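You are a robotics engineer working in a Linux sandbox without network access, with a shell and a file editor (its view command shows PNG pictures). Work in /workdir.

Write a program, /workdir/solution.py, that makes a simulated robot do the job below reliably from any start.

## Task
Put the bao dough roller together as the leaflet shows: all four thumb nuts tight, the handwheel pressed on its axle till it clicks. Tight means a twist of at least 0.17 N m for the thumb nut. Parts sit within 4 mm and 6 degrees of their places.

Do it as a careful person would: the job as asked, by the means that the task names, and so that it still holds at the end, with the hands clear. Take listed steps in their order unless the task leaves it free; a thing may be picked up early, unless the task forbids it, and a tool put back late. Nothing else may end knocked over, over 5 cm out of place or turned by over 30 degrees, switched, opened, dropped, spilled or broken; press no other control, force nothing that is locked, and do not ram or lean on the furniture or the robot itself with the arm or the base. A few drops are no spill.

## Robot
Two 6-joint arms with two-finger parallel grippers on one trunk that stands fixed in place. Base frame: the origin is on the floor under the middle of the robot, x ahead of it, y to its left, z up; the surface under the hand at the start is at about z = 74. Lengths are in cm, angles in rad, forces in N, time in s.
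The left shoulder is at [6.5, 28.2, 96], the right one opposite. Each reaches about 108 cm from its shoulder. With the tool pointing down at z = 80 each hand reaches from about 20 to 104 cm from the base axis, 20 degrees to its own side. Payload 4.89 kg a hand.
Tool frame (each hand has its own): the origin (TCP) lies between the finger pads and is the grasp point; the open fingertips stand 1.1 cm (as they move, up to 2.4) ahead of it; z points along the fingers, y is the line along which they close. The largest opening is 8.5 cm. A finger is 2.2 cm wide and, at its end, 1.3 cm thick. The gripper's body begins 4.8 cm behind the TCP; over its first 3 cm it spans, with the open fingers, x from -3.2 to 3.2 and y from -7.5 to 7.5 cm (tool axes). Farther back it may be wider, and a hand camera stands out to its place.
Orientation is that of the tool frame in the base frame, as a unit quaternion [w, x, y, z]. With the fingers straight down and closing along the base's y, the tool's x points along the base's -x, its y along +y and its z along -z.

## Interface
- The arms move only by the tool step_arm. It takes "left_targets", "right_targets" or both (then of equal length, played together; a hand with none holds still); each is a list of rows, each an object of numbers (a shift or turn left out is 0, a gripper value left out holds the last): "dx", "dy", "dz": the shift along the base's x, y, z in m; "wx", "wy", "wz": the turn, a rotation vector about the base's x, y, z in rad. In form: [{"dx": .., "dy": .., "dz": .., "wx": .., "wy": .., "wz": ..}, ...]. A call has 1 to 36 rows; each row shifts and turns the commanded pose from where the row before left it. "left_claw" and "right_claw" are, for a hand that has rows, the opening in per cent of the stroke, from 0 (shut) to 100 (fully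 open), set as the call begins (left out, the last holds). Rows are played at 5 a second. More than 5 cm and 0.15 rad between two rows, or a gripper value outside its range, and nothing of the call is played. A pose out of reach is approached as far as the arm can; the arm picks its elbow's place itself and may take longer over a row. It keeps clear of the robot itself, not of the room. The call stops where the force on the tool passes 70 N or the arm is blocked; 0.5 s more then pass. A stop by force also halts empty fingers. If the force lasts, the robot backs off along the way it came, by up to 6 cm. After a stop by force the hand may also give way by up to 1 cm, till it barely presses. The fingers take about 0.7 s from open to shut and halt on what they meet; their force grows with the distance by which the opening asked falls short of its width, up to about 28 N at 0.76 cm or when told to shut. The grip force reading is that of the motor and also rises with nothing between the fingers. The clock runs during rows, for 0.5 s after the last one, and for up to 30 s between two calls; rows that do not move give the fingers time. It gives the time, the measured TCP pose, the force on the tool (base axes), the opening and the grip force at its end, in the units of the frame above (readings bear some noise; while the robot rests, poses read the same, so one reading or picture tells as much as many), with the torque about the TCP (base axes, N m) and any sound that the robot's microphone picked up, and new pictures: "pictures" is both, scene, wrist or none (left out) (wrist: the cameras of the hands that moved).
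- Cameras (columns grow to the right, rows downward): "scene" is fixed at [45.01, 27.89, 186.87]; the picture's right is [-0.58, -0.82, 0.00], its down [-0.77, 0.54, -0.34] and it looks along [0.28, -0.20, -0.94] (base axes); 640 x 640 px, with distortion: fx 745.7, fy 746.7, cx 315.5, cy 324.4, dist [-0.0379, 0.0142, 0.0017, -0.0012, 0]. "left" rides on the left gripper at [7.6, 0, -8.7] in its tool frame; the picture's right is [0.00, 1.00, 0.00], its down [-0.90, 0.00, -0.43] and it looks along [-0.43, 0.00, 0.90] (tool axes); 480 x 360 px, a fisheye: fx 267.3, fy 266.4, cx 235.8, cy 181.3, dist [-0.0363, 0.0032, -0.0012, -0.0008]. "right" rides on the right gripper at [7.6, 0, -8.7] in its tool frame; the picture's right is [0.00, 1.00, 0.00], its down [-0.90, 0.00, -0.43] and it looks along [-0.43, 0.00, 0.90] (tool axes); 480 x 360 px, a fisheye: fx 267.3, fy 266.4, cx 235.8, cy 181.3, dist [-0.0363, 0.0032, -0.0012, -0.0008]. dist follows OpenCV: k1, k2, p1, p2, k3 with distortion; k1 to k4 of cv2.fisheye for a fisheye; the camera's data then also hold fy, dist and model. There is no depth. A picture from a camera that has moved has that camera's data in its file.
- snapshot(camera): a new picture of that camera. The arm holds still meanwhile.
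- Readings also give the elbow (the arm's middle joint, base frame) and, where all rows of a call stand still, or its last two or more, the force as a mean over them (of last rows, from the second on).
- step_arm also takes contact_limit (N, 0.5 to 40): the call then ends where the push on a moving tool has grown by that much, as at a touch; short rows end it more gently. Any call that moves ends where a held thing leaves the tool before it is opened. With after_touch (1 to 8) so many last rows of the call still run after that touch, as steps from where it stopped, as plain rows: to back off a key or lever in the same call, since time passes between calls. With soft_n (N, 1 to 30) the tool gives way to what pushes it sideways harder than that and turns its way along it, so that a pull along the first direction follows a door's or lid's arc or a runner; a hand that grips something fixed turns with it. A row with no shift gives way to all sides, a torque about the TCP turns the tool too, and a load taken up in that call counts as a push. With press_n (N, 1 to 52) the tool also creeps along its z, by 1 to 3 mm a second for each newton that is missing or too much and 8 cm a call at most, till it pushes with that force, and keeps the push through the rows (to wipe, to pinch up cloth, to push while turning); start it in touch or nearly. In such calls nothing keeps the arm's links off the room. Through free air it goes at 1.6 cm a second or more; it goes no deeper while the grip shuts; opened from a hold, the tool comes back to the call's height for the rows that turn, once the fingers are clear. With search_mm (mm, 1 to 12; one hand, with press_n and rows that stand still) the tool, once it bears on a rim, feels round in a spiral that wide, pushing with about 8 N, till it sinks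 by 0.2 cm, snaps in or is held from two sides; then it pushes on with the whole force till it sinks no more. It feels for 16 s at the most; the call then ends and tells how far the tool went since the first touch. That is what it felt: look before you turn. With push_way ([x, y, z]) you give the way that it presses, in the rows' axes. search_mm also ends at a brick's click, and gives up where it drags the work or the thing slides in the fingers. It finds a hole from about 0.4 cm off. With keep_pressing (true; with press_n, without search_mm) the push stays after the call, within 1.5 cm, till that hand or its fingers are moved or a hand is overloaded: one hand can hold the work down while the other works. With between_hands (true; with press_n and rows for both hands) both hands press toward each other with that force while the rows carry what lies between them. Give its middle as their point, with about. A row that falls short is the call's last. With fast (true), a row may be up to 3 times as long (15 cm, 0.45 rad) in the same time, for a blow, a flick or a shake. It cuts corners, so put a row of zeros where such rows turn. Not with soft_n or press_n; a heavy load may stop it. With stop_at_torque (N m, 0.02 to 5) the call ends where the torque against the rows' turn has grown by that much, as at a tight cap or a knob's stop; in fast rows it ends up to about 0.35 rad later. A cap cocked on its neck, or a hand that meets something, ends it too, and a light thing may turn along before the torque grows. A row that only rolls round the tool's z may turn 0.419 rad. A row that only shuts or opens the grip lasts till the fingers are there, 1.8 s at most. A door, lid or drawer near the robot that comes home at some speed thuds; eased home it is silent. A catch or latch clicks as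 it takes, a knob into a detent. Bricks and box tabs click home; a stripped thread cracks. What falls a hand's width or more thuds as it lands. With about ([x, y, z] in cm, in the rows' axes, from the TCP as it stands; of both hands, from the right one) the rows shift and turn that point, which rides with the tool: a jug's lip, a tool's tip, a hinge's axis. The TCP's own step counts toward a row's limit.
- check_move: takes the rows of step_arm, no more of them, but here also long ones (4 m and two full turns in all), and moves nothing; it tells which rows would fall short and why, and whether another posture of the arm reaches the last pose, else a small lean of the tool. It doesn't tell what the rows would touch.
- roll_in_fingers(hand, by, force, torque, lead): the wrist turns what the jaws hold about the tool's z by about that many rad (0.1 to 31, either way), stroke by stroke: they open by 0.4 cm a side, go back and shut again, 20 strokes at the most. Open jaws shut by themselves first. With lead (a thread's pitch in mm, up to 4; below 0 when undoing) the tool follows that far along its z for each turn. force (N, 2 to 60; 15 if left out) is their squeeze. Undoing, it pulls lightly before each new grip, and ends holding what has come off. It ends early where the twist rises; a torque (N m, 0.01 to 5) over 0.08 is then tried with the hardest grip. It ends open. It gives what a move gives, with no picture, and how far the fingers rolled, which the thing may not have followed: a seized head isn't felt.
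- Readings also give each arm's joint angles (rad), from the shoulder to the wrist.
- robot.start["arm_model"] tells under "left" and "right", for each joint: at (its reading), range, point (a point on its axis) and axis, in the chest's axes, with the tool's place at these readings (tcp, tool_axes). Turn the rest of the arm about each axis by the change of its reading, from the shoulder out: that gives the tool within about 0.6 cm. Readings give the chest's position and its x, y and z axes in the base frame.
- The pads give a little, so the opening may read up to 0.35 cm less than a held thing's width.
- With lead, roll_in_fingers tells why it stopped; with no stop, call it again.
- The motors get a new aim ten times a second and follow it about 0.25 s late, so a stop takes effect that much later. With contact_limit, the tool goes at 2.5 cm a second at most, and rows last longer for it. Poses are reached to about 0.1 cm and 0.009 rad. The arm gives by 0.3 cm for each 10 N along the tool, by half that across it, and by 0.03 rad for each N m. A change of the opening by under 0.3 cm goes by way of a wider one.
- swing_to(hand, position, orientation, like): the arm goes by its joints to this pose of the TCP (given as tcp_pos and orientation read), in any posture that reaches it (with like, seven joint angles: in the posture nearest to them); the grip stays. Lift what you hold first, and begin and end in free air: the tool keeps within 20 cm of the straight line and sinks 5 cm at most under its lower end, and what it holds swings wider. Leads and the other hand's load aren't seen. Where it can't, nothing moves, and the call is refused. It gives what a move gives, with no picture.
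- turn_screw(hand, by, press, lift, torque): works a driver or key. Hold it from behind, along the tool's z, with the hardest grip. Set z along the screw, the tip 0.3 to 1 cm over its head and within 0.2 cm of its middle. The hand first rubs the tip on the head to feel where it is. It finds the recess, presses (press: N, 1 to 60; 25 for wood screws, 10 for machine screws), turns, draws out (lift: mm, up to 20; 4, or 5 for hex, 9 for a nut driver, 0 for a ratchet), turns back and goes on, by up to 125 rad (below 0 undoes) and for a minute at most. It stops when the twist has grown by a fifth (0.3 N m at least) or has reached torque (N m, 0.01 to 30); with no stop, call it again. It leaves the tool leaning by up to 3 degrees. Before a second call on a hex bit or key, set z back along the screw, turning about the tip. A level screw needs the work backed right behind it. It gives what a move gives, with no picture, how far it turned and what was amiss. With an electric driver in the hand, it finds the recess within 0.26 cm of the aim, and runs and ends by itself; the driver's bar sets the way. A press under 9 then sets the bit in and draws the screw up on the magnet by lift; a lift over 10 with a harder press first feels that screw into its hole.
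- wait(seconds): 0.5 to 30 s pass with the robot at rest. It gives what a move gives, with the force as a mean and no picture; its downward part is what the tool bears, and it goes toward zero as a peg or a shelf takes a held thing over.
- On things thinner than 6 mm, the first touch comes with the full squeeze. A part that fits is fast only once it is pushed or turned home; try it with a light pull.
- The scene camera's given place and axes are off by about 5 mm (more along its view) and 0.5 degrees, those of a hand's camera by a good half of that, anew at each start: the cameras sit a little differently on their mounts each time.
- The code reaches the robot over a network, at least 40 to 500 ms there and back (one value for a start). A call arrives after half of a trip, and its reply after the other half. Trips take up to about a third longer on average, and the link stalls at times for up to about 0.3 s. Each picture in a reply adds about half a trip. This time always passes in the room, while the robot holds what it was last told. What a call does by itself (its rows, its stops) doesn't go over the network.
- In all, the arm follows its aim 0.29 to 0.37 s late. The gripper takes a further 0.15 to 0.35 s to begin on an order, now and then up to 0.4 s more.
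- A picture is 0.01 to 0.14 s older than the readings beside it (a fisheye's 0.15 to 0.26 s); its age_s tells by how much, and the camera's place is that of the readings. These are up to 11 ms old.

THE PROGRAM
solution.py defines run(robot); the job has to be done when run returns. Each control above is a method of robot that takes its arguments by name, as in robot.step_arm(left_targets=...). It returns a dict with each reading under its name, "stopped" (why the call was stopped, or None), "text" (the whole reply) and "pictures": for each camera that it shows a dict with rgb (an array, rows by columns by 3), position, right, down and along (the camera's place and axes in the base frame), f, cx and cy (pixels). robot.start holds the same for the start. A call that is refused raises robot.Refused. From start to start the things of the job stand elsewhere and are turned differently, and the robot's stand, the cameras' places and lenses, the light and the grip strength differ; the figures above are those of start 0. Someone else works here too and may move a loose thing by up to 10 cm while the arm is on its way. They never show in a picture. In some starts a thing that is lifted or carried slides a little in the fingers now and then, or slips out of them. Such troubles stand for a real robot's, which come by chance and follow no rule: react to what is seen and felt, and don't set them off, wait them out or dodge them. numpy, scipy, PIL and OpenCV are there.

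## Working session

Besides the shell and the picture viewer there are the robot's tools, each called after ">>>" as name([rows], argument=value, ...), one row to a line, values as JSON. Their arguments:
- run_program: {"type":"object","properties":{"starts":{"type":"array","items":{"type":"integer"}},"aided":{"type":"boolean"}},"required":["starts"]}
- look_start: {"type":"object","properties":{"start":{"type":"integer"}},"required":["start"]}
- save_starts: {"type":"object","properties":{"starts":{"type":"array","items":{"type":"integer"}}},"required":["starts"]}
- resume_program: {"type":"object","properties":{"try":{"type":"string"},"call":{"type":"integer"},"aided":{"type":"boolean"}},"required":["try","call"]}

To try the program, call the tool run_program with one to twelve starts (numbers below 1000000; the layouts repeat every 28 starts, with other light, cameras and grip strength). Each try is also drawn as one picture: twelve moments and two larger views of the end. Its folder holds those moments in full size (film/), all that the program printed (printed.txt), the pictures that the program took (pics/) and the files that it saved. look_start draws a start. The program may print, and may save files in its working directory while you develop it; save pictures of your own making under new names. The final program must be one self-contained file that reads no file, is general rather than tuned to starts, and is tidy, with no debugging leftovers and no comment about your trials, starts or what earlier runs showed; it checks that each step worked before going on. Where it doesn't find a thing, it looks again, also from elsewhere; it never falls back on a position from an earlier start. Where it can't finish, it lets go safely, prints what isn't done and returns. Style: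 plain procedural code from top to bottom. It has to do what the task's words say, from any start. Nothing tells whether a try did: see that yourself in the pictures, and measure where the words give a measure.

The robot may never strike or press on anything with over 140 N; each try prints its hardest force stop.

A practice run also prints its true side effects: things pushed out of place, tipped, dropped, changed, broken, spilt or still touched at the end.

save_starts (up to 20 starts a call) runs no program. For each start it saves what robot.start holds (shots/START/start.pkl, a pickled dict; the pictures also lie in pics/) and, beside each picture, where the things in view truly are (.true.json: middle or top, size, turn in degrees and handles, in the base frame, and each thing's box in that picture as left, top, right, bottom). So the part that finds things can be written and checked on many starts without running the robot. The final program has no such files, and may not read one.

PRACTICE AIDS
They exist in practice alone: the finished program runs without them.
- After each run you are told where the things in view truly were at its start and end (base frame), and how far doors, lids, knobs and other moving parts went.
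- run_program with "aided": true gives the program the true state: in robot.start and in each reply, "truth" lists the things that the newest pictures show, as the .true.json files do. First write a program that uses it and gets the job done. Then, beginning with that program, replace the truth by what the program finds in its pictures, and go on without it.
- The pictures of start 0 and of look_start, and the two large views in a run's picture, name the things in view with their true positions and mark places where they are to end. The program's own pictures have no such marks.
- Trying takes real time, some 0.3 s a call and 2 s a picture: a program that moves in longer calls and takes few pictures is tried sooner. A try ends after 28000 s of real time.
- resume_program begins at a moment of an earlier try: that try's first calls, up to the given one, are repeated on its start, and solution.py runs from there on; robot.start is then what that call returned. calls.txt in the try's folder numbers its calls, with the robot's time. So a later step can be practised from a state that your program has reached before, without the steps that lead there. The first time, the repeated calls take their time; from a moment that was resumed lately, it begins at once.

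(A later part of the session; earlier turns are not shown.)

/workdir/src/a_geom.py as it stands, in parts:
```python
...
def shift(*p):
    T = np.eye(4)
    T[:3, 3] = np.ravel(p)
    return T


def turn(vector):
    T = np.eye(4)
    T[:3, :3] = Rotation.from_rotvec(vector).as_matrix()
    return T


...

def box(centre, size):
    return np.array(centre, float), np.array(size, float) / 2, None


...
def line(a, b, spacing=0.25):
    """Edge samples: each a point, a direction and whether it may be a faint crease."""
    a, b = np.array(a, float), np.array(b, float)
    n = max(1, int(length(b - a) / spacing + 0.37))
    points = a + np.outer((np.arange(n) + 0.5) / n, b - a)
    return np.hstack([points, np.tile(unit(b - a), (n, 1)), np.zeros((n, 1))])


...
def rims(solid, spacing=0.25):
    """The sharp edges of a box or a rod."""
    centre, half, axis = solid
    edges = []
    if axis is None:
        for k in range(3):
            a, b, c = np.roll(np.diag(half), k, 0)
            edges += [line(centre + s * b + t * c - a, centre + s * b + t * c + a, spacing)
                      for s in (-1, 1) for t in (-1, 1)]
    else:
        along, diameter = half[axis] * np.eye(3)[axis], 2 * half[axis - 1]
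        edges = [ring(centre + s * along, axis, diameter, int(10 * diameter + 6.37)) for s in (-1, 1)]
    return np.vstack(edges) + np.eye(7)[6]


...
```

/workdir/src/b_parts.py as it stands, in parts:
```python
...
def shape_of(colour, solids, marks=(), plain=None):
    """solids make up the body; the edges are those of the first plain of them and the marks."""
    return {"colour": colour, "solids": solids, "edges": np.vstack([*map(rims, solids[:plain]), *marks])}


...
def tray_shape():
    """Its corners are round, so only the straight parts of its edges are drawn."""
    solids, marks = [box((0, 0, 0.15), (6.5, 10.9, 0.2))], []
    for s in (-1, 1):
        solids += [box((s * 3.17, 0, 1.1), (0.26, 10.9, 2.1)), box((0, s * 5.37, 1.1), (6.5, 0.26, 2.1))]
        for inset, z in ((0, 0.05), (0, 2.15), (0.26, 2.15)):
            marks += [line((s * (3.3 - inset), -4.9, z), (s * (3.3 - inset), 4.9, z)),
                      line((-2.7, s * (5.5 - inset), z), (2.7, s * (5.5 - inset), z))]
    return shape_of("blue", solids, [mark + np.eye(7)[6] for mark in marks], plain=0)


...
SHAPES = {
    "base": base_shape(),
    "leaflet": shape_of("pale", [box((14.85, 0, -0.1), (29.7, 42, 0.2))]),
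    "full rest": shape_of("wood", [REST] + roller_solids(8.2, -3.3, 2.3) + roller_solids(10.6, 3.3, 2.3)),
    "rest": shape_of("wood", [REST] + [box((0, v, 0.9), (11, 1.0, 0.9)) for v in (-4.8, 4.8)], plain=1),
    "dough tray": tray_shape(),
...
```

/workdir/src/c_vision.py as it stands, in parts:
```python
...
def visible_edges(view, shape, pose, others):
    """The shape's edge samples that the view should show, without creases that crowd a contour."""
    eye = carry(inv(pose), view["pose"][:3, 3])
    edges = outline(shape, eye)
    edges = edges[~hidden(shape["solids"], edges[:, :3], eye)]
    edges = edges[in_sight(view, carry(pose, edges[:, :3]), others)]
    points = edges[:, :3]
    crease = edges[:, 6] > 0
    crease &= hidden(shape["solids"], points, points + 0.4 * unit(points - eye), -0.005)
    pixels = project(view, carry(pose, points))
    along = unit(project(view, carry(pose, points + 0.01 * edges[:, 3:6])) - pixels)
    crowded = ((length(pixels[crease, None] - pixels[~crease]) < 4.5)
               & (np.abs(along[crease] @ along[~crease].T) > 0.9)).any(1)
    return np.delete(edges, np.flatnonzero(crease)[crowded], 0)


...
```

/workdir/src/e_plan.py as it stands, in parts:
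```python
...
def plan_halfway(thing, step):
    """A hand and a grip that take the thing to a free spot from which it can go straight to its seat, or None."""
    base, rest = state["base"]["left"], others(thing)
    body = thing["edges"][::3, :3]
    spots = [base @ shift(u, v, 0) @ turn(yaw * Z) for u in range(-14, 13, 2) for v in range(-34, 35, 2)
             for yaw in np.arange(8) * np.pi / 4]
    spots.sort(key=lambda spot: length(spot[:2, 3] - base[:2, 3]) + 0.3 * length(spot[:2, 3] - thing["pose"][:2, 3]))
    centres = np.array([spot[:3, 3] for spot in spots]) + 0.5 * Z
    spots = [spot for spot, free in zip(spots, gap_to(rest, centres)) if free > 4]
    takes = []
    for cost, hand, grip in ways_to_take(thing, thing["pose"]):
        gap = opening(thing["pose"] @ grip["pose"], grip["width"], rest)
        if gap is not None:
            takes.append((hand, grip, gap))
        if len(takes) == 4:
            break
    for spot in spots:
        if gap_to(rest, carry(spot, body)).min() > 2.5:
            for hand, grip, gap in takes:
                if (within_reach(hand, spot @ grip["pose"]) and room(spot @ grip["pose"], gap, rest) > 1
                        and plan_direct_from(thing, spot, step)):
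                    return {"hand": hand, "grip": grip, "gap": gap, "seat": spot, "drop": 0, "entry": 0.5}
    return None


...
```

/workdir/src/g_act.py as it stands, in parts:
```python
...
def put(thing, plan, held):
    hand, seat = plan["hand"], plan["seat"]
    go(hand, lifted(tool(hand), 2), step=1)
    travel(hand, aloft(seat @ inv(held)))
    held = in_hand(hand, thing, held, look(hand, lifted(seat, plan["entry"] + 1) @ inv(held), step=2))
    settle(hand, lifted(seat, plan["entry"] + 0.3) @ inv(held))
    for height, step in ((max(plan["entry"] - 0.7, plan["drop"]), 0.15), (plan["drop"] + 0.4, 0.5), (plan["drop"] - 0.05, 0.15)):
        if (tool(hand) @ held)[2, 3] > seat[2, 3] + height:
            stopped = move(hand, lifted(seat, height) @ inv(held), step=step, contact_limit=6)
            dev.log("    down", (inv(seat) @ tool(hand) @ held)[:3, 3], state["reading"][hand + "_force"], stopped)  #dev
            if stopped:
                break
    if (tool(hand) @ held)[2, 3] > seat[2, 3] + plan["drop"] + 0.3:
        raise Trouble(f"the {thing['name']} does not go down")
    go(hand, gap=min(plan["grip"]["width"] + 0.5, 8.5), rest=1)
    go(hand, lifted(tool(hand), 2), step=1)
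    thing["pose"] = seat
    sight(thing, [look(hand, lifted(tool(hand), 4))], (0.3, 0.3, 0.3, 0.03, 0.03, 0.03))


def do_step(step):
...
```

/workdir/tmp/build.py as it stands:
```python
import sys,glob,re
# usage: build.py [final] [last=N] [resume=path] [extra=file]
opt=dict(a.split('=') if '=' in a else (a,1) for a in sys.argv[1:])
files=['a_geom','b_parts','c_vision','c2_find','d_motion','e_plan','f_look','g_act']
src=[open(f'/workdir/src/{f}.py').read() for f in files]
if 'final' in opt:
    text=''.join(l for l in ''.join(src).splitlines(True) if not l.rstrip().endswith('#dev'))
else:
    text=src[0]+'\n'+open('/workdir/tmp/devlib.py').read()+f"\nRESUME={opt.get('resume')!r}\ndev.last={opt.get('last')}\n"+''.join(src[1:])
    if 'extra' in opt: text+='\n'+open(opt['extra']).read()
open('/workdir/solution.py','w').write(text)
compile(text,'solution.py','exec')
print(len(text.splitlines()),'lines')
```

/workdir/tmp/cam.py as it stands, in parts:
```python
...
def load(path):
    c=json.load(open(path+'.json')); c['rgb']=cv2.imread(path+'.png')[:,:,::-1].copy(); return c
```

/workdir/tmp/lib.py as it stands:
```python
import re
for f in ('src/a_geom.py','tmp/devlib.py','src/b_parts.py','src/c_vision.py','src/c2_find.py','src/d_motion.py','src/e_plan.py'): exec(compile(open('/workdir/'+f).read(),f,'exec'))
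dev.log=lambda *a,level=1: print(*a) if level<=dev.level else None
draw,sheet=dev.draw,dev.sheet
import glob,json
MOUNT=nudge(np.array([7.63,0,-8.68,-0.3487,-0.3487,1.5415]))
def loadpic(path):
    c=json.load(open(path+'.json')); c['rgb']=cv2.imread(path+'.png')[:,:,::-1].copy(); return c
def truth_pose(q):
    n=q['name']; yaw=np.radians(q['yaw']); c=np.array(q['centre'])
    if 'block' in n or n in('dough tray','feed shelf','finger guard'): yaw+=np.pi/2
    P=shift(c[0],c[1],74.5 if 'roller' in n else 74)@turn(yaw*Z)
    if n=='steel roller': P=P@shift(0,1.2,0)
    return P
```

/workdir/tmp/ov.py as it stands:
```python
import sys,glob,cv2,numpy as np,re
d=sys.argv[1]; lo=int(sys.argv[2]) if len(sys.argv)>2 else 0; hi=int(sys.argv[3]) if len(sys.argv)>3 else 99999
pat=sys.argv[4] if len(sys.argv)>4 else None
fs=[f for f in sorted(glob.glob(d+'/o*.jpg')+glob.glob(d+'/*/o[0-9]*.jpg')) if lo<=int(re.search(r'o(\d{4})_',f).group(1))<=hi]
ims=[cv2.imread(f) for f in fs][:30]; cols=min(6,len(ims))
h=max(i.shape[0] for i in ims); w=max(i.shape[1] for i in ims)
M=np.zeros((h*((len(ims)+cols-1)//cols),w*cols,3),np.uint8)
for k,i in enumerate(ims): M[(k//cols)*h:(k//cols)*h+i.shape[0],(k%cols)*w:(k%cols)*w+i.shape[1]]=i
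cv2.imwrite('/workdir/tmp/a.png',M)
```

```bash
cd /workdir/runs/013_start7; grep -v candidate log.txt | cut -c1-200; python3 /workdir/tmp/ov.py .
```

```text
[   64.8 c16] STEP dough tray [97.573 13.649 74.   ]
[   64.8 c16]   plan direct left tilt 22 width 6.6 gap 8.4 drop 0.0 seat [86.978  2.021 74.8  ]
[   75.5 c19]     sight dough tray [97.443 13.717 74.   ] off 0.147 support 0.62 err [0.14 0.02 0.  ] tilt 0
[   79.9 c21]     sight dough tray [97.496 13.663 74.   ] off 0.076 support 0.51 err [ 0.2  -0.04  0.  ] tilt 0
[   83.8 c23]     settled 1 [-0.021 -0.043  0.053] [-0.     0.002  0.001]
[   87.6 c25]     gap 6.58 31.4 [-0.1, -0.8, 2.8]
[   87.6 c25]     sight dough tray [97.506 13.628 74.   ] off 0.037 support 0.47 err [ 0.21 -0.07  0.  ] tilt 0
[   97.1 c28]     in hand [ 0.07   0.007 -0.098] [-0.     0.004  0.001] support 0.5 gap 6.58 err [ 0.07 -0.09  0.04] tilt 0
[  107.9 c34]     settled 5 [-0.029  0.128  0.107] [ 0.007 -0.001  0.003]
[  110.7 c35]     down [-0.038 -0.017  0.096] [0.1, 0.2, 1.5] None
[  111.8 c36]     down [-0.012  0.004  0.097] [0.7, 0.7, 2.4] None
[  116.4 c39]     sight dough tray [86.886  2.15  74.908] off 0.192 support 0.72 err [-0.02  0.05  0.11] tilt 0
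[  116.4 c39] STEP feed shelf [99.582 33.614 74.   ]
[  116.4 c39]   plan halfway left tilt 15 width 0.3 gap 2.1 drop 0 seat [89.511 26.02  74.   ]
[  125.1 c41]     sight feed shelf [99.519 33.621 74.   ] off 0.063 support 0.75 err [-0.08  0.02  0.  ] tilt 0
[  129.7 c43]     sight feed shelf [99.573 33.601 74.   ] off 0.057 support 0.65 err [-0.03  0.    0.  ] tilt 0
[  133.6 c45]     settled 1 [-0.039  0.018  0.054] [ 0.004 -0.003  0.   ]
[  136.6 c47]     gap 0.25 26.8 [0.4, -0.4, -0.2]
[  136.6 c47]     sight feed shelf [99.554 33.632 74.   ] off 0.036 support 0.53 err [-0.05  0.03  0.  ] tilt 0
[  146.1 c50]     in hand [-0.117 -0.007  0.159] [-0.     0.012  0.001] support 0.48 gap 0.25 err [-0.08  0.07 -0.06] tilt 0
[  149.8 c52]     settled 1 [0.046 0.003 0.048] [ 0.001 -0.002  0.005]
[  152.0 c53]     down [ 0.112  0.01  -0.04 ] [-0.2, 0.7, -0.6] None
[  153.2 c54]     down [ 0.058 -0.053 -0.082] [0.1, 0.6, -1.6] None
[  158.1 c57]     sight feed shelf [89.56  26.252 73.647] off 0.425 support 0.73 err [-0.04  0.27 -0.35] tilt 0
[  158.1 c57]   plan direct left tilt 0 width 7.2 gap 8.5 drop 0.0 seat [72.398  2.029 78.6  ]
[  165.2 c59]     sight feed shelf [89.666 25.953 73.647] off 0.318 support 0.64 err [ 0.07 -0.03 -0.35] tilt 0
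[  169.7 c61]     sight feed shelf [89.656 25.918 73.647] off 0.036 support 0.46 err [ 0.06 -0.06 -0.35] tilt 0
[  177.2 c65]     settled 3 [-0.02   0.01  -0.047] [ 0.002 -0.003 -0.001]
```

View /workdir/tmp/a.png

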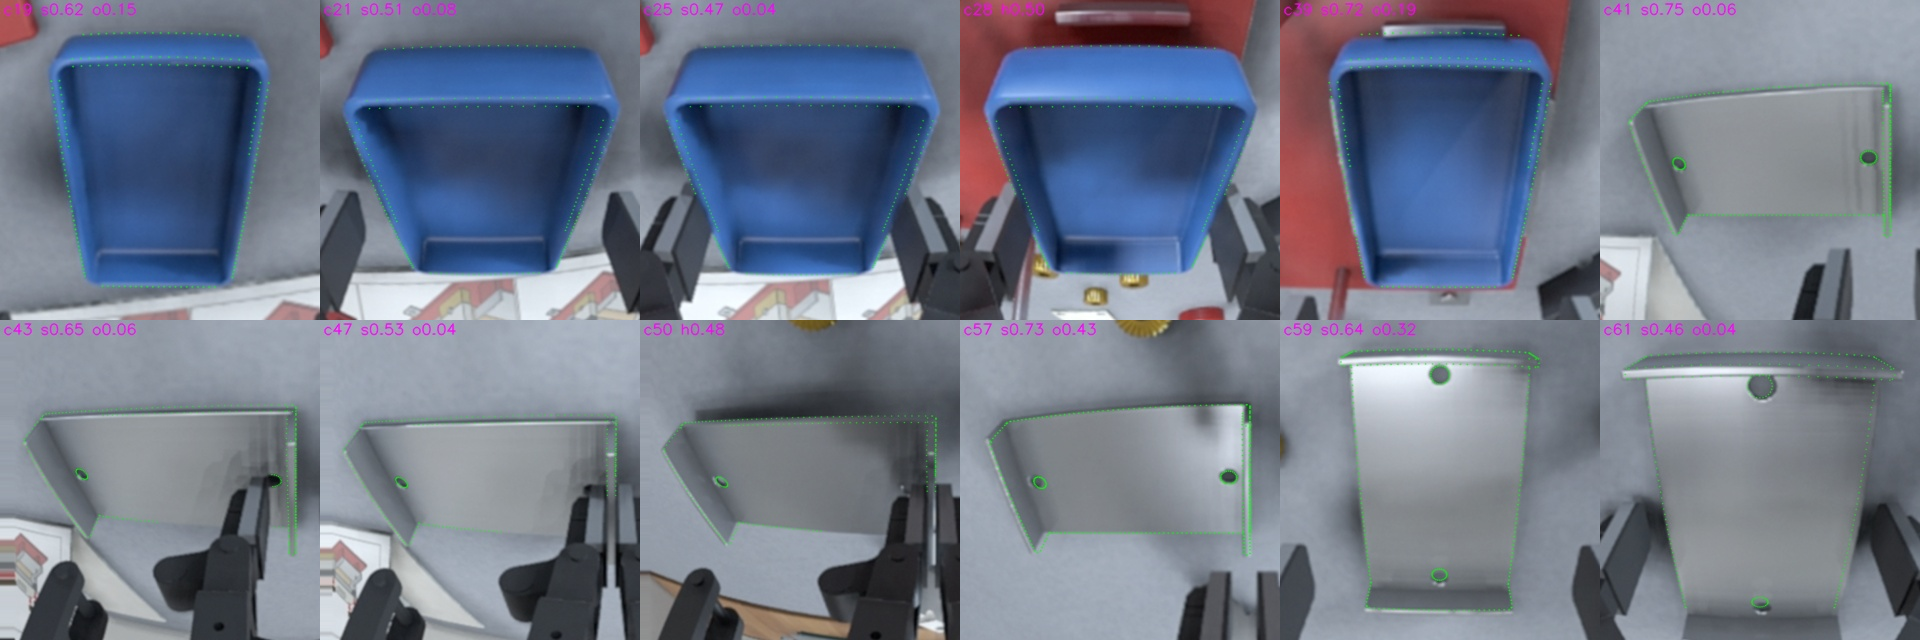

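```bash
cd /workdir; cat >> tmp/lib.py <<'EOF'
def loadv(f):
    light,name,pose,text,oth=pickle.load(open(f,'rb'))
    v=dict(light); v['image']=cv2.GaussianBlur(v['rgb'].astype(np.float32),(0,0),0.6)
    return v,name,pose,text,[{**SHAPES[n],'name':n,'pose':p} for n,p in oth]
EOF
cat > tmp/t4.py <<'EOF'
exec(open('tmp/lib.py').read())
ims=[]
for f in sorted(glob.glob('runs/013_start7/v*.pkl'))[:2]:
    v,name,pose,text,oth=loadv(f)
    P=pose.copy(); P[:2,3]=97.3,13.7
    ims.append(draw(v,[(SHAPES[name],P)],s=5,size=900,gamma=0.6))
sheet(ims,'tmp/a.png',2)
EOF
python3 tmp/t4.py
```

```text
(no output)
```

View /workdir/tmp/a.png

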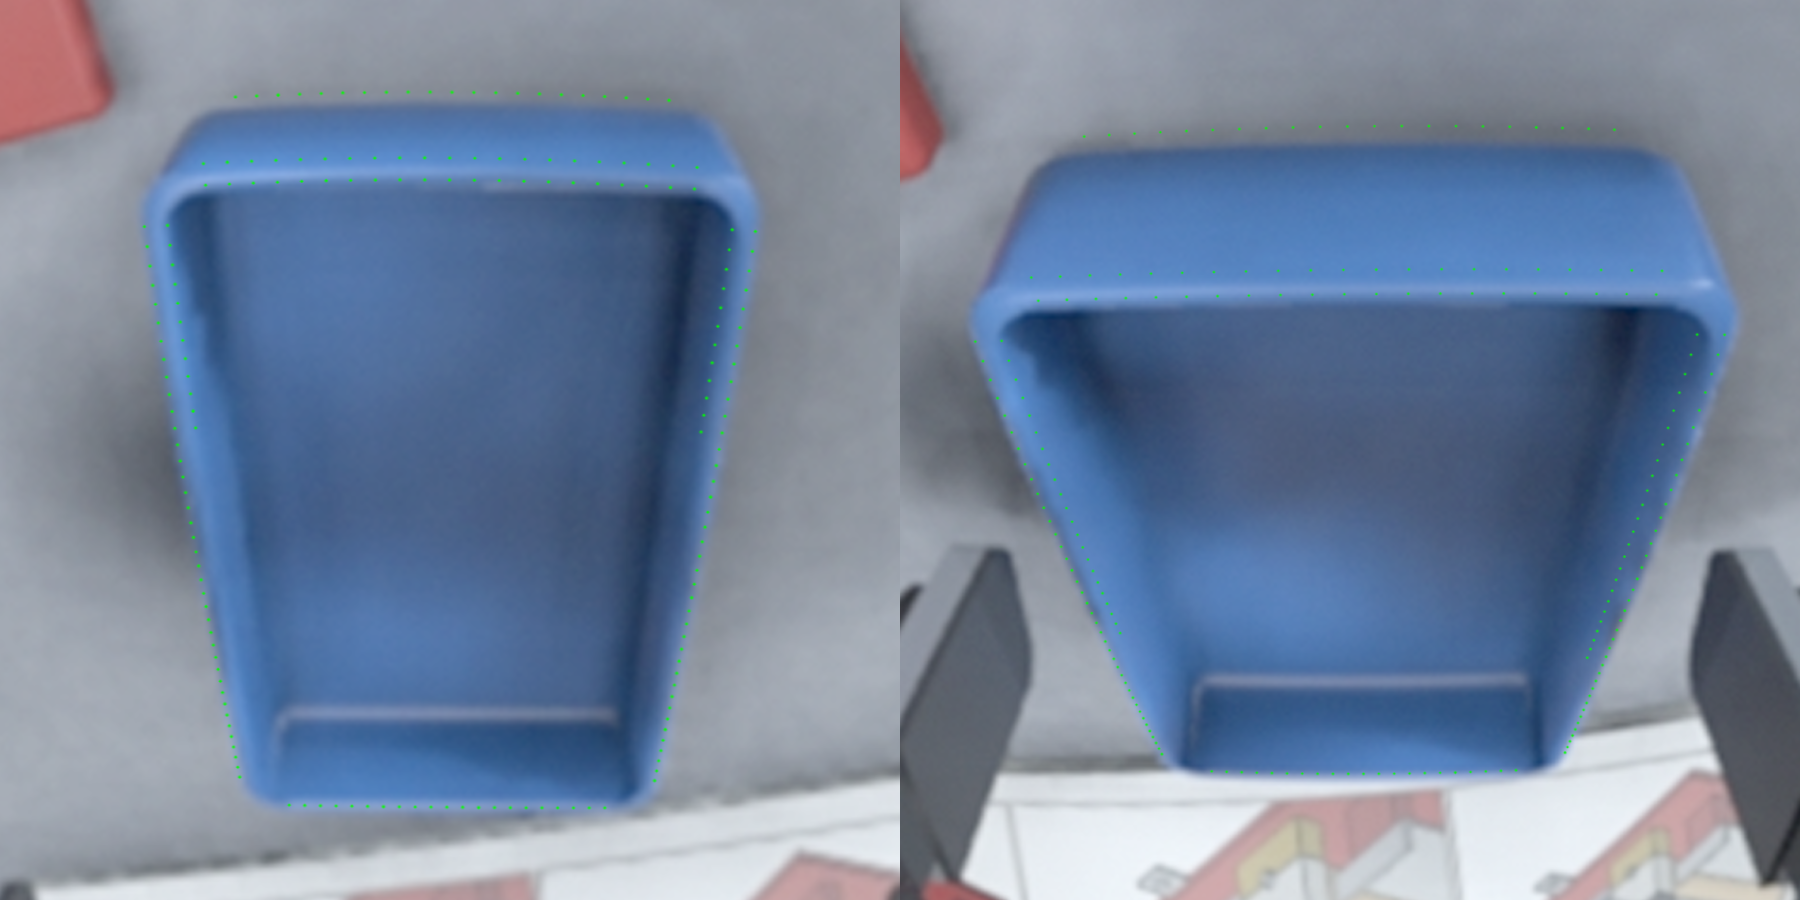

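```bash
cd /workdir; python3 - <<'EOF'
p='src/b_parts.py'; s=open(p).read()
s=s.replace('''        for inset, z in ((0, 0.05), (0, 2.15), (0.26, 2.15)):
            marks += [line((s * (3.3 - inset), -4.9, z), (s * (3.3 - inset), 4.9, z)),
                      line((-2.7, s * (5.5 - inset), z), (2.7, s * (5.5 - inset), z))]
    return shape_of("blue", solids, [mark + np.eye(7)[6] for mark in marks], plain=0)''','''        for inset, z, kind in ((0.08, 0.28, ROUNDED), (0.02, 2.18, ROUNDED), (0.29, 2.17, CREASE)):
            marks += [line((s * (3.3 - inset), -4.9, z), (s * (3.3 - inset), 4.9, z)) + kind,
                      line((-2.7, s * (5.5 - inset), z), (2.7, s * (5.5 - inset), z)) + kind]
    return shape_of("blue", solids, marks, plain=0)''')
s=s.replace('''[box((0, 0, 0.15), (6.5, 10.9, 0.2))], []''','''[box((0, 0, 0.2), (6.2, 10.6, 0.2))], []''')
s=s.replace('''[box((s * 3.17, 0, 1.1), (0.26, 10.9, 2.1)), box((0, s * 5.37, 1.1), (6.5, 0.26, 2.1))]''','''[box((s * 3.13, 0, 1.22), (0.24, 10.5, 1.9)), box((0, s * 5.33, 1.22), (6.1, 0.24, 1.9))]''')
open(p,'w').write(s)
p='src/a_geom.py'; s=open(p).read()
s=s.replace('''def box(centre''','''# An edge sample is a point, a direction and a kind: plain, a crease that may be faint, or rounded off.
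CREASE, ROUNDED = np.eye(7)[6], 2 * np.eye(7)[6]


def box(centre''',1).replace('''    """Edge samples: each a point, a direction and whether it may be a faint crease."""
''','').replace('return np.vstack(edges) + np.eye(7)[6]','return np.vstack(edges) + CREASE')
open(p,'w').write(s)
p='src/c_vision.py'; s=open(p).read()
s=s.replace('''    return np.delete(edges, np.flatnonzero(crease)[crowded], 0)''','''    return np.delete(edges, np.flatnonzero(crease)[crowded | (edges[crease, 6] > 1)], 0)''').replace("without creases that crowd a contour","without creases that are round or crowd a contour")
open(p,'w').write(s)
p='src/g_act.py'; s=open(p).read()
s=s.replace('''(0.3, 0.3, 0.3, 0.03, 0.03, 0.03))
''','''(0.3, 0.3, 0.3, 0.03, 0.03, 0.03))
    thing["pose"] = seat
''')
open(p,'w').write(s)
EOF
python3 tmp/build.py last=11 resume=/workdir/runs/010_start7/state00_c16.pkl
```

```text
1002 lines
```

>>> resume_program(try="010_start7", call=16, aided=true)

```text
start 7: the program crashed; ended at 164 s after 44 calls; force stops 0; side effects: dr shelf is still touched; picture: runs/014_start7/film.png
truly, at the start (base frame, cm): brass block middle [76.1, 31.4, 75.3], turned 74.0 degrees; brass block middle [77.7, 19.9, 75.3], turned -112.0 degrees; white block middle [62.6, 2.0, 76.0], turned 6.0 degrees; white block middle [84.4, 36.6, 76.0], turned -144.0 degrees; black block middle [65.5, 24.8, 75.2], turned 10.0 degrees; black block middle [95.4, -5.6, 75.2], turned 136.0 degrees; wooden roller middle [66.4, -15.0, 76.3], turned -17.0 degrees; steel roller middle [72.4, -18.1, 76.3], turned -17.0 degrees; finger guard middle [83.7, -35.3, 75.0], turned -79.0 degrees; feed shelf middle [99.6, 33.6, 75.0], turned 92.0 degrees; dough tray middle [97.3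, 13.7, 75.1], turned 170.0 degrees; thumb nut middle [88.0, -14.2, 74.7], turned -107.0 degrees; thumb nut middle [87.5, 17.9, 74.7], turned -12.0 degrees; thumb nut middle [84.7, -19.9, 74.7], turned -143.0 degrees; thumb nut middle [81.3, -12.3, 74.7], turned -23.0 degrees; handwheel middle [96.5, -29.8, 76.1], turned 32.0 degrees
truly, at the end (base frame, cm): brass block middle [76.1, 31.4, 75.3], turned 74.0 degrees; brass block middle [77.7, 19.9, 75.3], turned -112.0 degrees; white block middle [62.6, 2.0, 76.0], turned 6.0 degrees; white block middle [84.4, 36.6, 76.0], turned -144.0 degrees; black block middle [65.5, 24.8, 75.2], turned 10.0 degrees; black block middle [95.4, -5.6, 75.2], turned 136.0 degrees; wooden roller middle [66.4, -15.0, 76.3], turned -17.0 degrees; steel roller middle [72.4, -18.1, 76.3], turned -17.0 degrees; finger guard middle [83.7, -35.3, 75.0], turned -79.0 degrees; feed shelf middle [89.6, 26.1, 75.0], turned 180.0 degrees; dough tray middle [86.9, 1.9, 75.9], turned 89.0 degrees; thumb nut middle [88.0, -14.2, 74.7], turned -107.0 degrees; thumb nut middle [87.5, 17.9, 74.7], turned -12.0 degrees; thumb nut middle [84.7, -19.9, 74.7], turned -143.0 degrees; thumb nut middle [81.3, -12.3, 74.7], turned -23.0 degrees; handwheel middle [96.5, -29.8, 76.1], turned 32.0 degrees
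Traceback (most recent call last):
  File "solution.py", line 1002, in run
    do_step(step)
    ~~~~~~~^^^^^^
  File "solution.py", line 985, in do_step
    put(thing, plan, pick(thing, plan))
    ~~~^^^^^^^^^^^^^^^^^^^^^^^^^^^^^^^^
  File "solution.py", line 968, in put
    raise Trouble(f"the {thing['name']} does not go down")
<run_path>.Trouble: the feed shelf does not go down
```

```bash
cd /workdir/runs/014_start7; grep -v candidate log.txt | cut -c1-170; python3 /workdir/tmp/ov.py .
```

```text
[   64.8 c16] STEP dough tray [97.573 13.649 74.   ]
[   64.8 c16]   plan direct left tilt 22 width 6.6 gap 8.4 drop 0.0 seat [86.978  2.021 74.8  ]
[   75.5 c19]     sight dough tray [97.239 13.744 74.   ] off 0.347 support 0.67 err [-0.06  0.04  0.  ] tilt 0
[   80.1 c21]     sight dough tray [97.339 13.693 74.   ] off 0.112 support 0.47 err [ 0.04 -0.01  0.  ] tilt 0
[   87.7 c25]     settled 3 [-0.014 -0.041  0.023] [0.    0.    0.001]
[   91.4 c27]     gap 6.58 31.6 [-0.4, -0.7, -0.4]
[   91.4 c27]     sight dough tray [97.353 13.631 74.   ] off 0.063 support 0.48 err [0.05 0.03 0.  ] tilt 0
[  100.8 c30]     in hand [ 0.017  0.    -0.047] [-0.    -0.008 -0.   ] support 0.47 gap 6.58 err [-0.02  0.03  0.02] tilt 0
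[  108.1 c34]     settled 3 [0.015 0.036 0.043] [ 0.001  0.002 -0.003]
[  110.6 c35]     down [-0.083 -0.045  0.046] [0.2, 0.3, -0.5] None
[  111.8 c36]     down [-0.072 -0.019  0.082] [0.6, -0.9, 1.4] None
[  116.4 c39]     sight dough tray [86.934  2.027 74.897] off 0.107 support 0.76 err [0.04 0.14 0.1 ] tilt 0
[  116.4 c39] STEP feed shelf [99.582 33.614 74.   ]
[  116.4 c39]   plan halfway left tilt 15 width 0.3 gap 2.1 drop 0 seat [89.511 26.02  74.   ]
[  124.7 c41]     sight feed shelf [99.571 33.604 74.   ] off 0.015 support 0.75 err [-0.03  0.    0.  ] tilt 0
[  129.2 c43]     sight feed shelf [99.55  33.609 74.   ] off 0.022 support 0.64 err [-0.05  0.01  0.  ] tilt 0
[  140.4 c49]     settled 5 [ 0.073  0.019 -0.016] [ 0.001 -0.001  0.007]
[  143.3 c51]     gap 0.3 27.4 [-0.2, 0.2, 0.2]
[  143.3 c51]     sight feed shelf [99.503 33.672 74.   ] off 0.079 support 0.51 err [-0.1   0.07 -0.  ] tilt 0
[  152.6 c54]     in hand [ 0.034 -0.019  0.122] [ 0.001 -0.019 -0.001] support 0.32 gap 0.32 err [ 0.03 -0.08  0.6 ] tilt 2
[  161.7 c59]     settled 4 [-0.005 -0.005 -0.069] [-0.003 -0.001 -0.001]
[  164.1 c60]     down [ 0.023 -0.02   0.374] [0.0, 0.3, 0.4] stopped in row 6 (left hand): the force on the tool changed by as much as was asked; the commanded pose now 
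```

View /workdir/tmp/a.png

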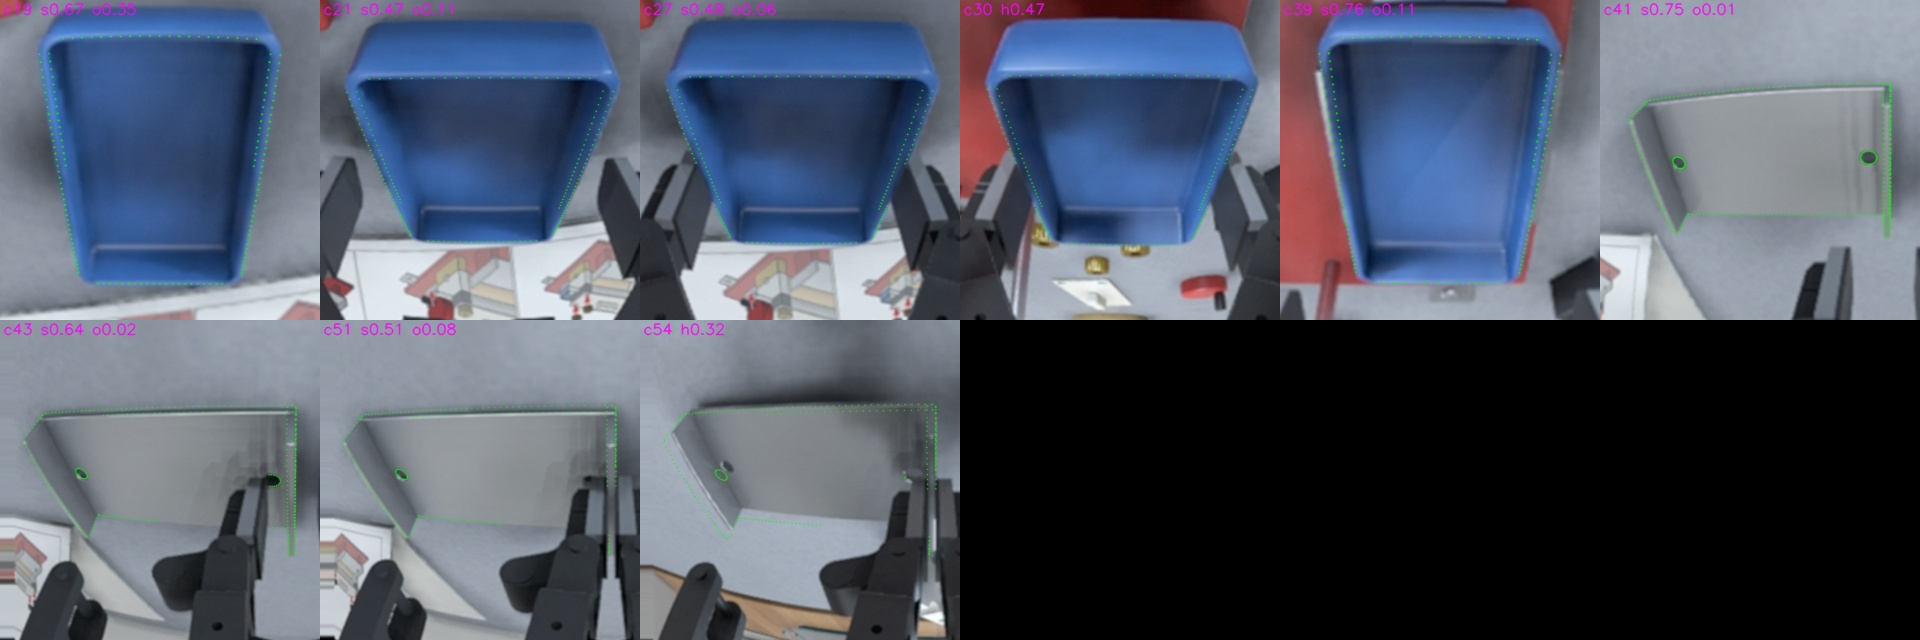

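```bash
cd /workdir; python3 - <<'EOF'
p='src/b_parts.py'; s=open(p).read()
s=s.replace('''[box((0, 0, 0.2), (6.2, 10.6, 0.2))], []''','''[box((0, 0, 0.2), (5.6, 10, 0.2))], []''')
open(p,'w').write(s)
p='src/g_act.py'; s=open(p).read()
s=s.replace('''> seat[2, 3] + plan["drop"] + 0.3:''','''> seat[2, 3] + plan["drop"] + plan.get("slack", 0.3):''')
open(p,'w').write(s)
p='src/e_plan.py'; s=open(p).read()
s=s.replace('''"drop": 0, "entry": 0.5}''','''"drop": 0, "entry": 1.5, "slack": 1.5}''')
open(p,'w').write(s)
EOF
python3 tmp/build.py last=11 resume=/workdir/runs/010_start7/state00_c16.pkl
```

```text
1002 lines
```

>>> resume_program(try="010_start7", call=16, aided=true)

```text
start 7: the program crashed; ended at 197 s after 59 calls; force stops 0; side effects: dr shelf is still touched; picture: runs/015_start7/film.png
truly, at the start (base frame, cm): brass block middle [76.1, 31.4, 75.3], turned 74.0 degrees; brass block middle [77.7, 19.9, 75.3], turned -112.0 degrees; white block middle [62.6, 2.0, 76.0], turned 6.0 degrees; white block middle [84.4, 36.6, 76.0], turned -144.0 degrees; black block middle [65.5, 24.8, 75.2], turned 10.0 degrees; black block middle [95.4, -5.6, 75.2], turned 136.0 degrees; wooden roller middle [66.4, -15.0, 76.3], turned -17.0 degrees; steel roller middle [72.4, -18.1, 76.3], turned -17.0 degrees; finger guard middle [83.7, -35.3, 75.0], turned -79.0 degrees; feed shelf middle [99.6, 33.6, 75.0], turned 92.0 degrees; dough tray middle [97.3, 13.7, 75.1], turned 170.0 degrees; thumb nut middle [88.0, -14.2, 74.7], turned -107.0 degrees; thumb nut middle [87.5, 17.9, 74.7], turned -12.0 degrees; thumb nut middle [84.7, -19.9, 74.7], turned -143.0 degrees; thumb nut middle [81.3, -12.3, 74.7], turned -23.0 degrees; handwheel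 middle [96.5, -29.8, 76.1], turned 32.0 degrees
truly, at the end (base frame, cm): brass block middle [76.1, 31.4, 75.3], turned 74.0 degrees; brass block middle [77.7, 19.9, 75.3], turned -112.0 degrees; white block middle [62.6, 2.0, 76.0], turned 6.0 degrees; white block middle [84.4, 36.6, 76.0], turned -144.0 degrees; black block middle [65.5, 24.8, 75.2], turned 10.0 degrees; black block middle [95.4, -5.6, 75.2], turned 136.0 degrees; wooden roller middle [66.4, -15.0, 76.3], turned -17.0 degrees; steel roller middle [72.4, -18.1, 76.3], turned -17.0 degrees; finger guard middle [83.7, -35.3, 75.0], turned -79.0 degrees; feed shelf middle [89.7, 25.9, 75.0], turned 180.0 degrees; dough tray middle [86.9, 2.0, 75.9], turned 90.0 degrees; thumb nut middle [88.0, -14.2, 74.7], turned -107.0 degrees; thumb nut middle [87.5, 17.9, 74.7], turned -12.0 degrees; thumb nut middle [84.7, -19.9, 74.7], turned -143.0 degrees; thumb nut middle [81.3, -12.3, 74.7], turned -23.0 degrees; handwheel middle [96.5, -29.8, 76.1], turned 32.0 degrees
Traceback (most recent call last):
  File "solution.py", line 1002, in run
    do_step(step)
    ~~~~~~~^^^^^^
  File "solution.py", line 989, in do_step
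    put(thing, plan, pick(thing, plan))
                     ~~~~^^^^^^^^^^^^^
  File "solution.py", line 937, in pick
    go(hand, gap=0, rest=1)
    ~~^^^^^^^^^^^^^^^^^^^^^
  File "solution.py", line 834, in go
    raise Trouble(f"the {hand} hand was stopped: {stopped}")
<run_path>.Trouble: the left hand was stopped: out of reach
```

```bash
cd /workdir/runs/015_start7; grep -v candidate log.txt | cut -c1-150 | tr -s ' ' | tail -n +10; python3 /workdir/tmp/ov.py . 40
```

```text
[ 115.6 c38] down [-0.035 -0.007 0.061] [0.2, -0.7, 2.5] None
[ 116.8 c39] down [-0.039 -0.011 0.032] [0.4, 0.7, 4.1] None
[ 122.0 c42] sight dough tray [86.898 2.128 74.916] off 0.177 support 0.75 err [-0. 0.13 0.12] tilt 0
[ 122.0 c42] STEP feed shelf [99.582 33.614 74. ]
[ 122.0 c42] plan halfway left tilt 15 width 0.3 gap 2.1 drop 0 seat [89.511 26.02 74. ]
[ 130.8 c44] sight feed shelf [99.583 33.601 74. ] off 0.013 support 0.71 err [-0.02 0. 0. ] tilt 0
[ 135.1 c46] sight feed shelf [99.544 33.601 74. ] off 0.039 support 0.61 err [-0.06 0. -0. ] tilt 0
[ 140.9 c49] settled 2 [0.045 0.005 0.034] [-0.002 0.003 0.005]
[ 143.9 c51] gap 0.28 27.7 [-0.6, 0.0, 0.7]
[ 143.9 c51] sight feed shelf [99.559 33.656 74. ] off 0.057 support 0.52 err [-0.04 0.06 -0. ] tilt 0
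[ 153.4 c54] in hand [-0.038 -0.021 0.017] [ 0. 0.024 -0. ] support 0.63 gap 0.28 err [0.04 0.07 0.06] tilt 0
[ 164.3 c60] settled 5 [ 0.022 0.029 -0.026] [-0. -0.002 0.001]
[ 166.6 c61] down [-0.045 0.034 0.801] [0.0, 0.7, -0.3] None
[ 167.8 c62] down [0.115 0.044 0.411] [-0.3, 1.3, -0.1] None
[ 169.6 c63] down [-0.004 -0.12 0.101] [-0.3, 2.3, -0.3] None
[ 174.5 c66] sight feed shelf [89.672 26.266 73.622] off 0.479 support 0.75 err [-0.03 0.28 -0.38] tilt 0
[ 174.5 c66] plan direct left tilt 0 width 7.2 gap 8.5 drop 0.0 seat [72.398 2.029 78.6 ]
[ 181.6 c68] sight feed shelf [89.42 25.965 74. ] off 0.106 support 0.41 err [-0.28 -0.04 -0. ] tilt 0
[ 186.2 c70] sight feed shelf [89.478 26.009 74. ] off 0.073 support 0.41 err [-0.22 0.01 -0. ] tilt 0
[ 193.7 c74] settled 3 [ 0.002 -0.019 0.05 ] [0. 0.002 0. ]
```

View /workdir/tmp/a.png

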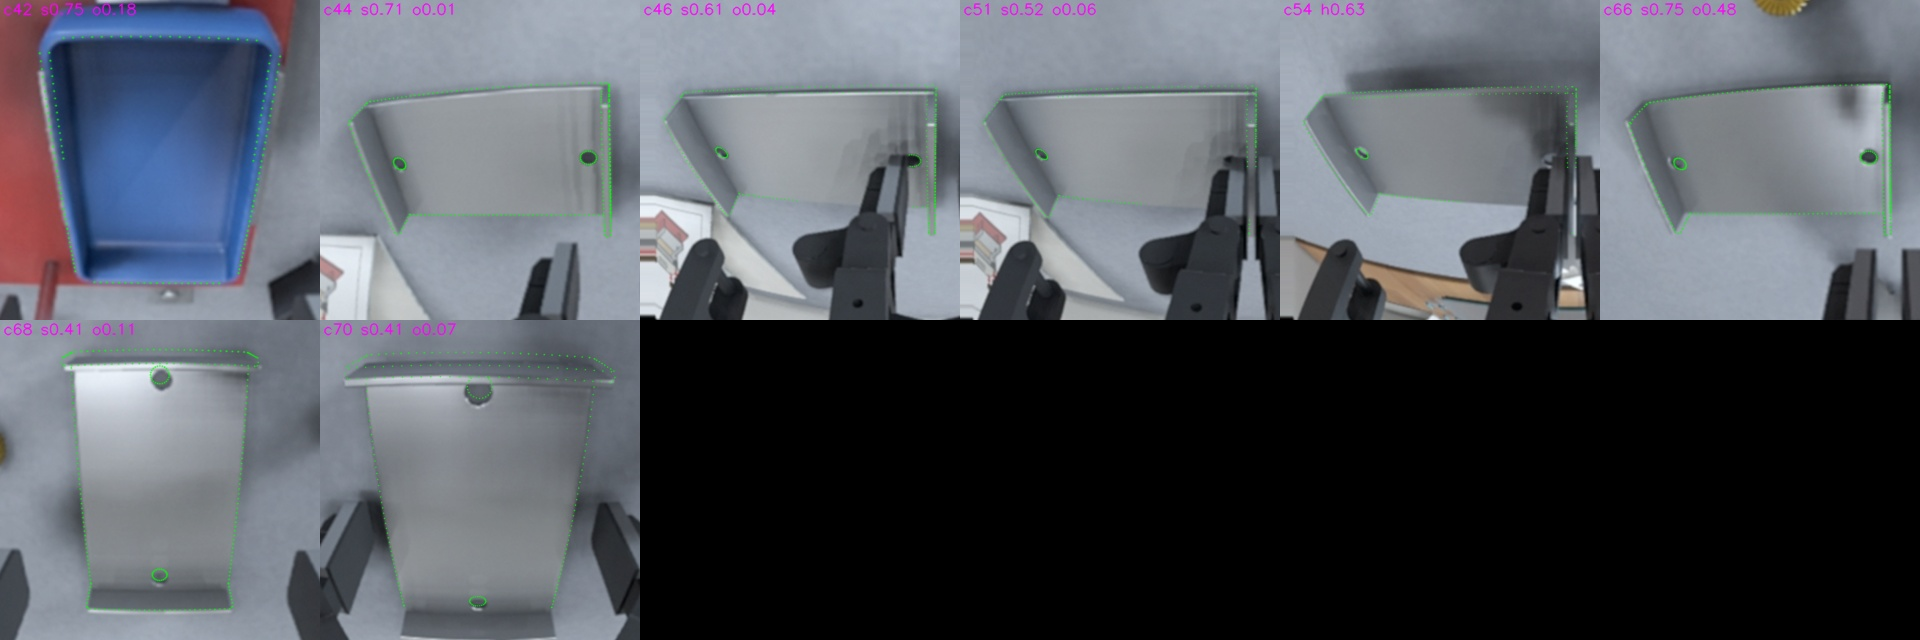

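```bash
cd /workdir; tail -3 runs/015_start7/calls.txt; cat > tmp/t4.py <<'EOF'
exec(open('tmp/lib.py').read())
ims=[]
fs=sorted(glob.glob('runs/015_start7/v*.pkl'))
for f,xy,yaw in ((fs[5],(99.6,33.6),2),(fs[-2],(89.7,25.95),90),(fs[-1],(89.7,25.95),90),(fs[-3],(89.7,25.95),90)):
    v,name,pose,text,oth=loadv(f)
    P=shift(*xy,74)@turn(np.radians(yaw)*Z)
    ims.append(draw(v,[(SHAPES[name],P)],s=5,size=800,gamma=1))
sheet(ims,'tmp/b.png',2)
EOF
python3 tmp/t4.py
```

```text
73 191.9 s step_arm
74 193.7 s step_arm
75 197.1 s step_arm
```

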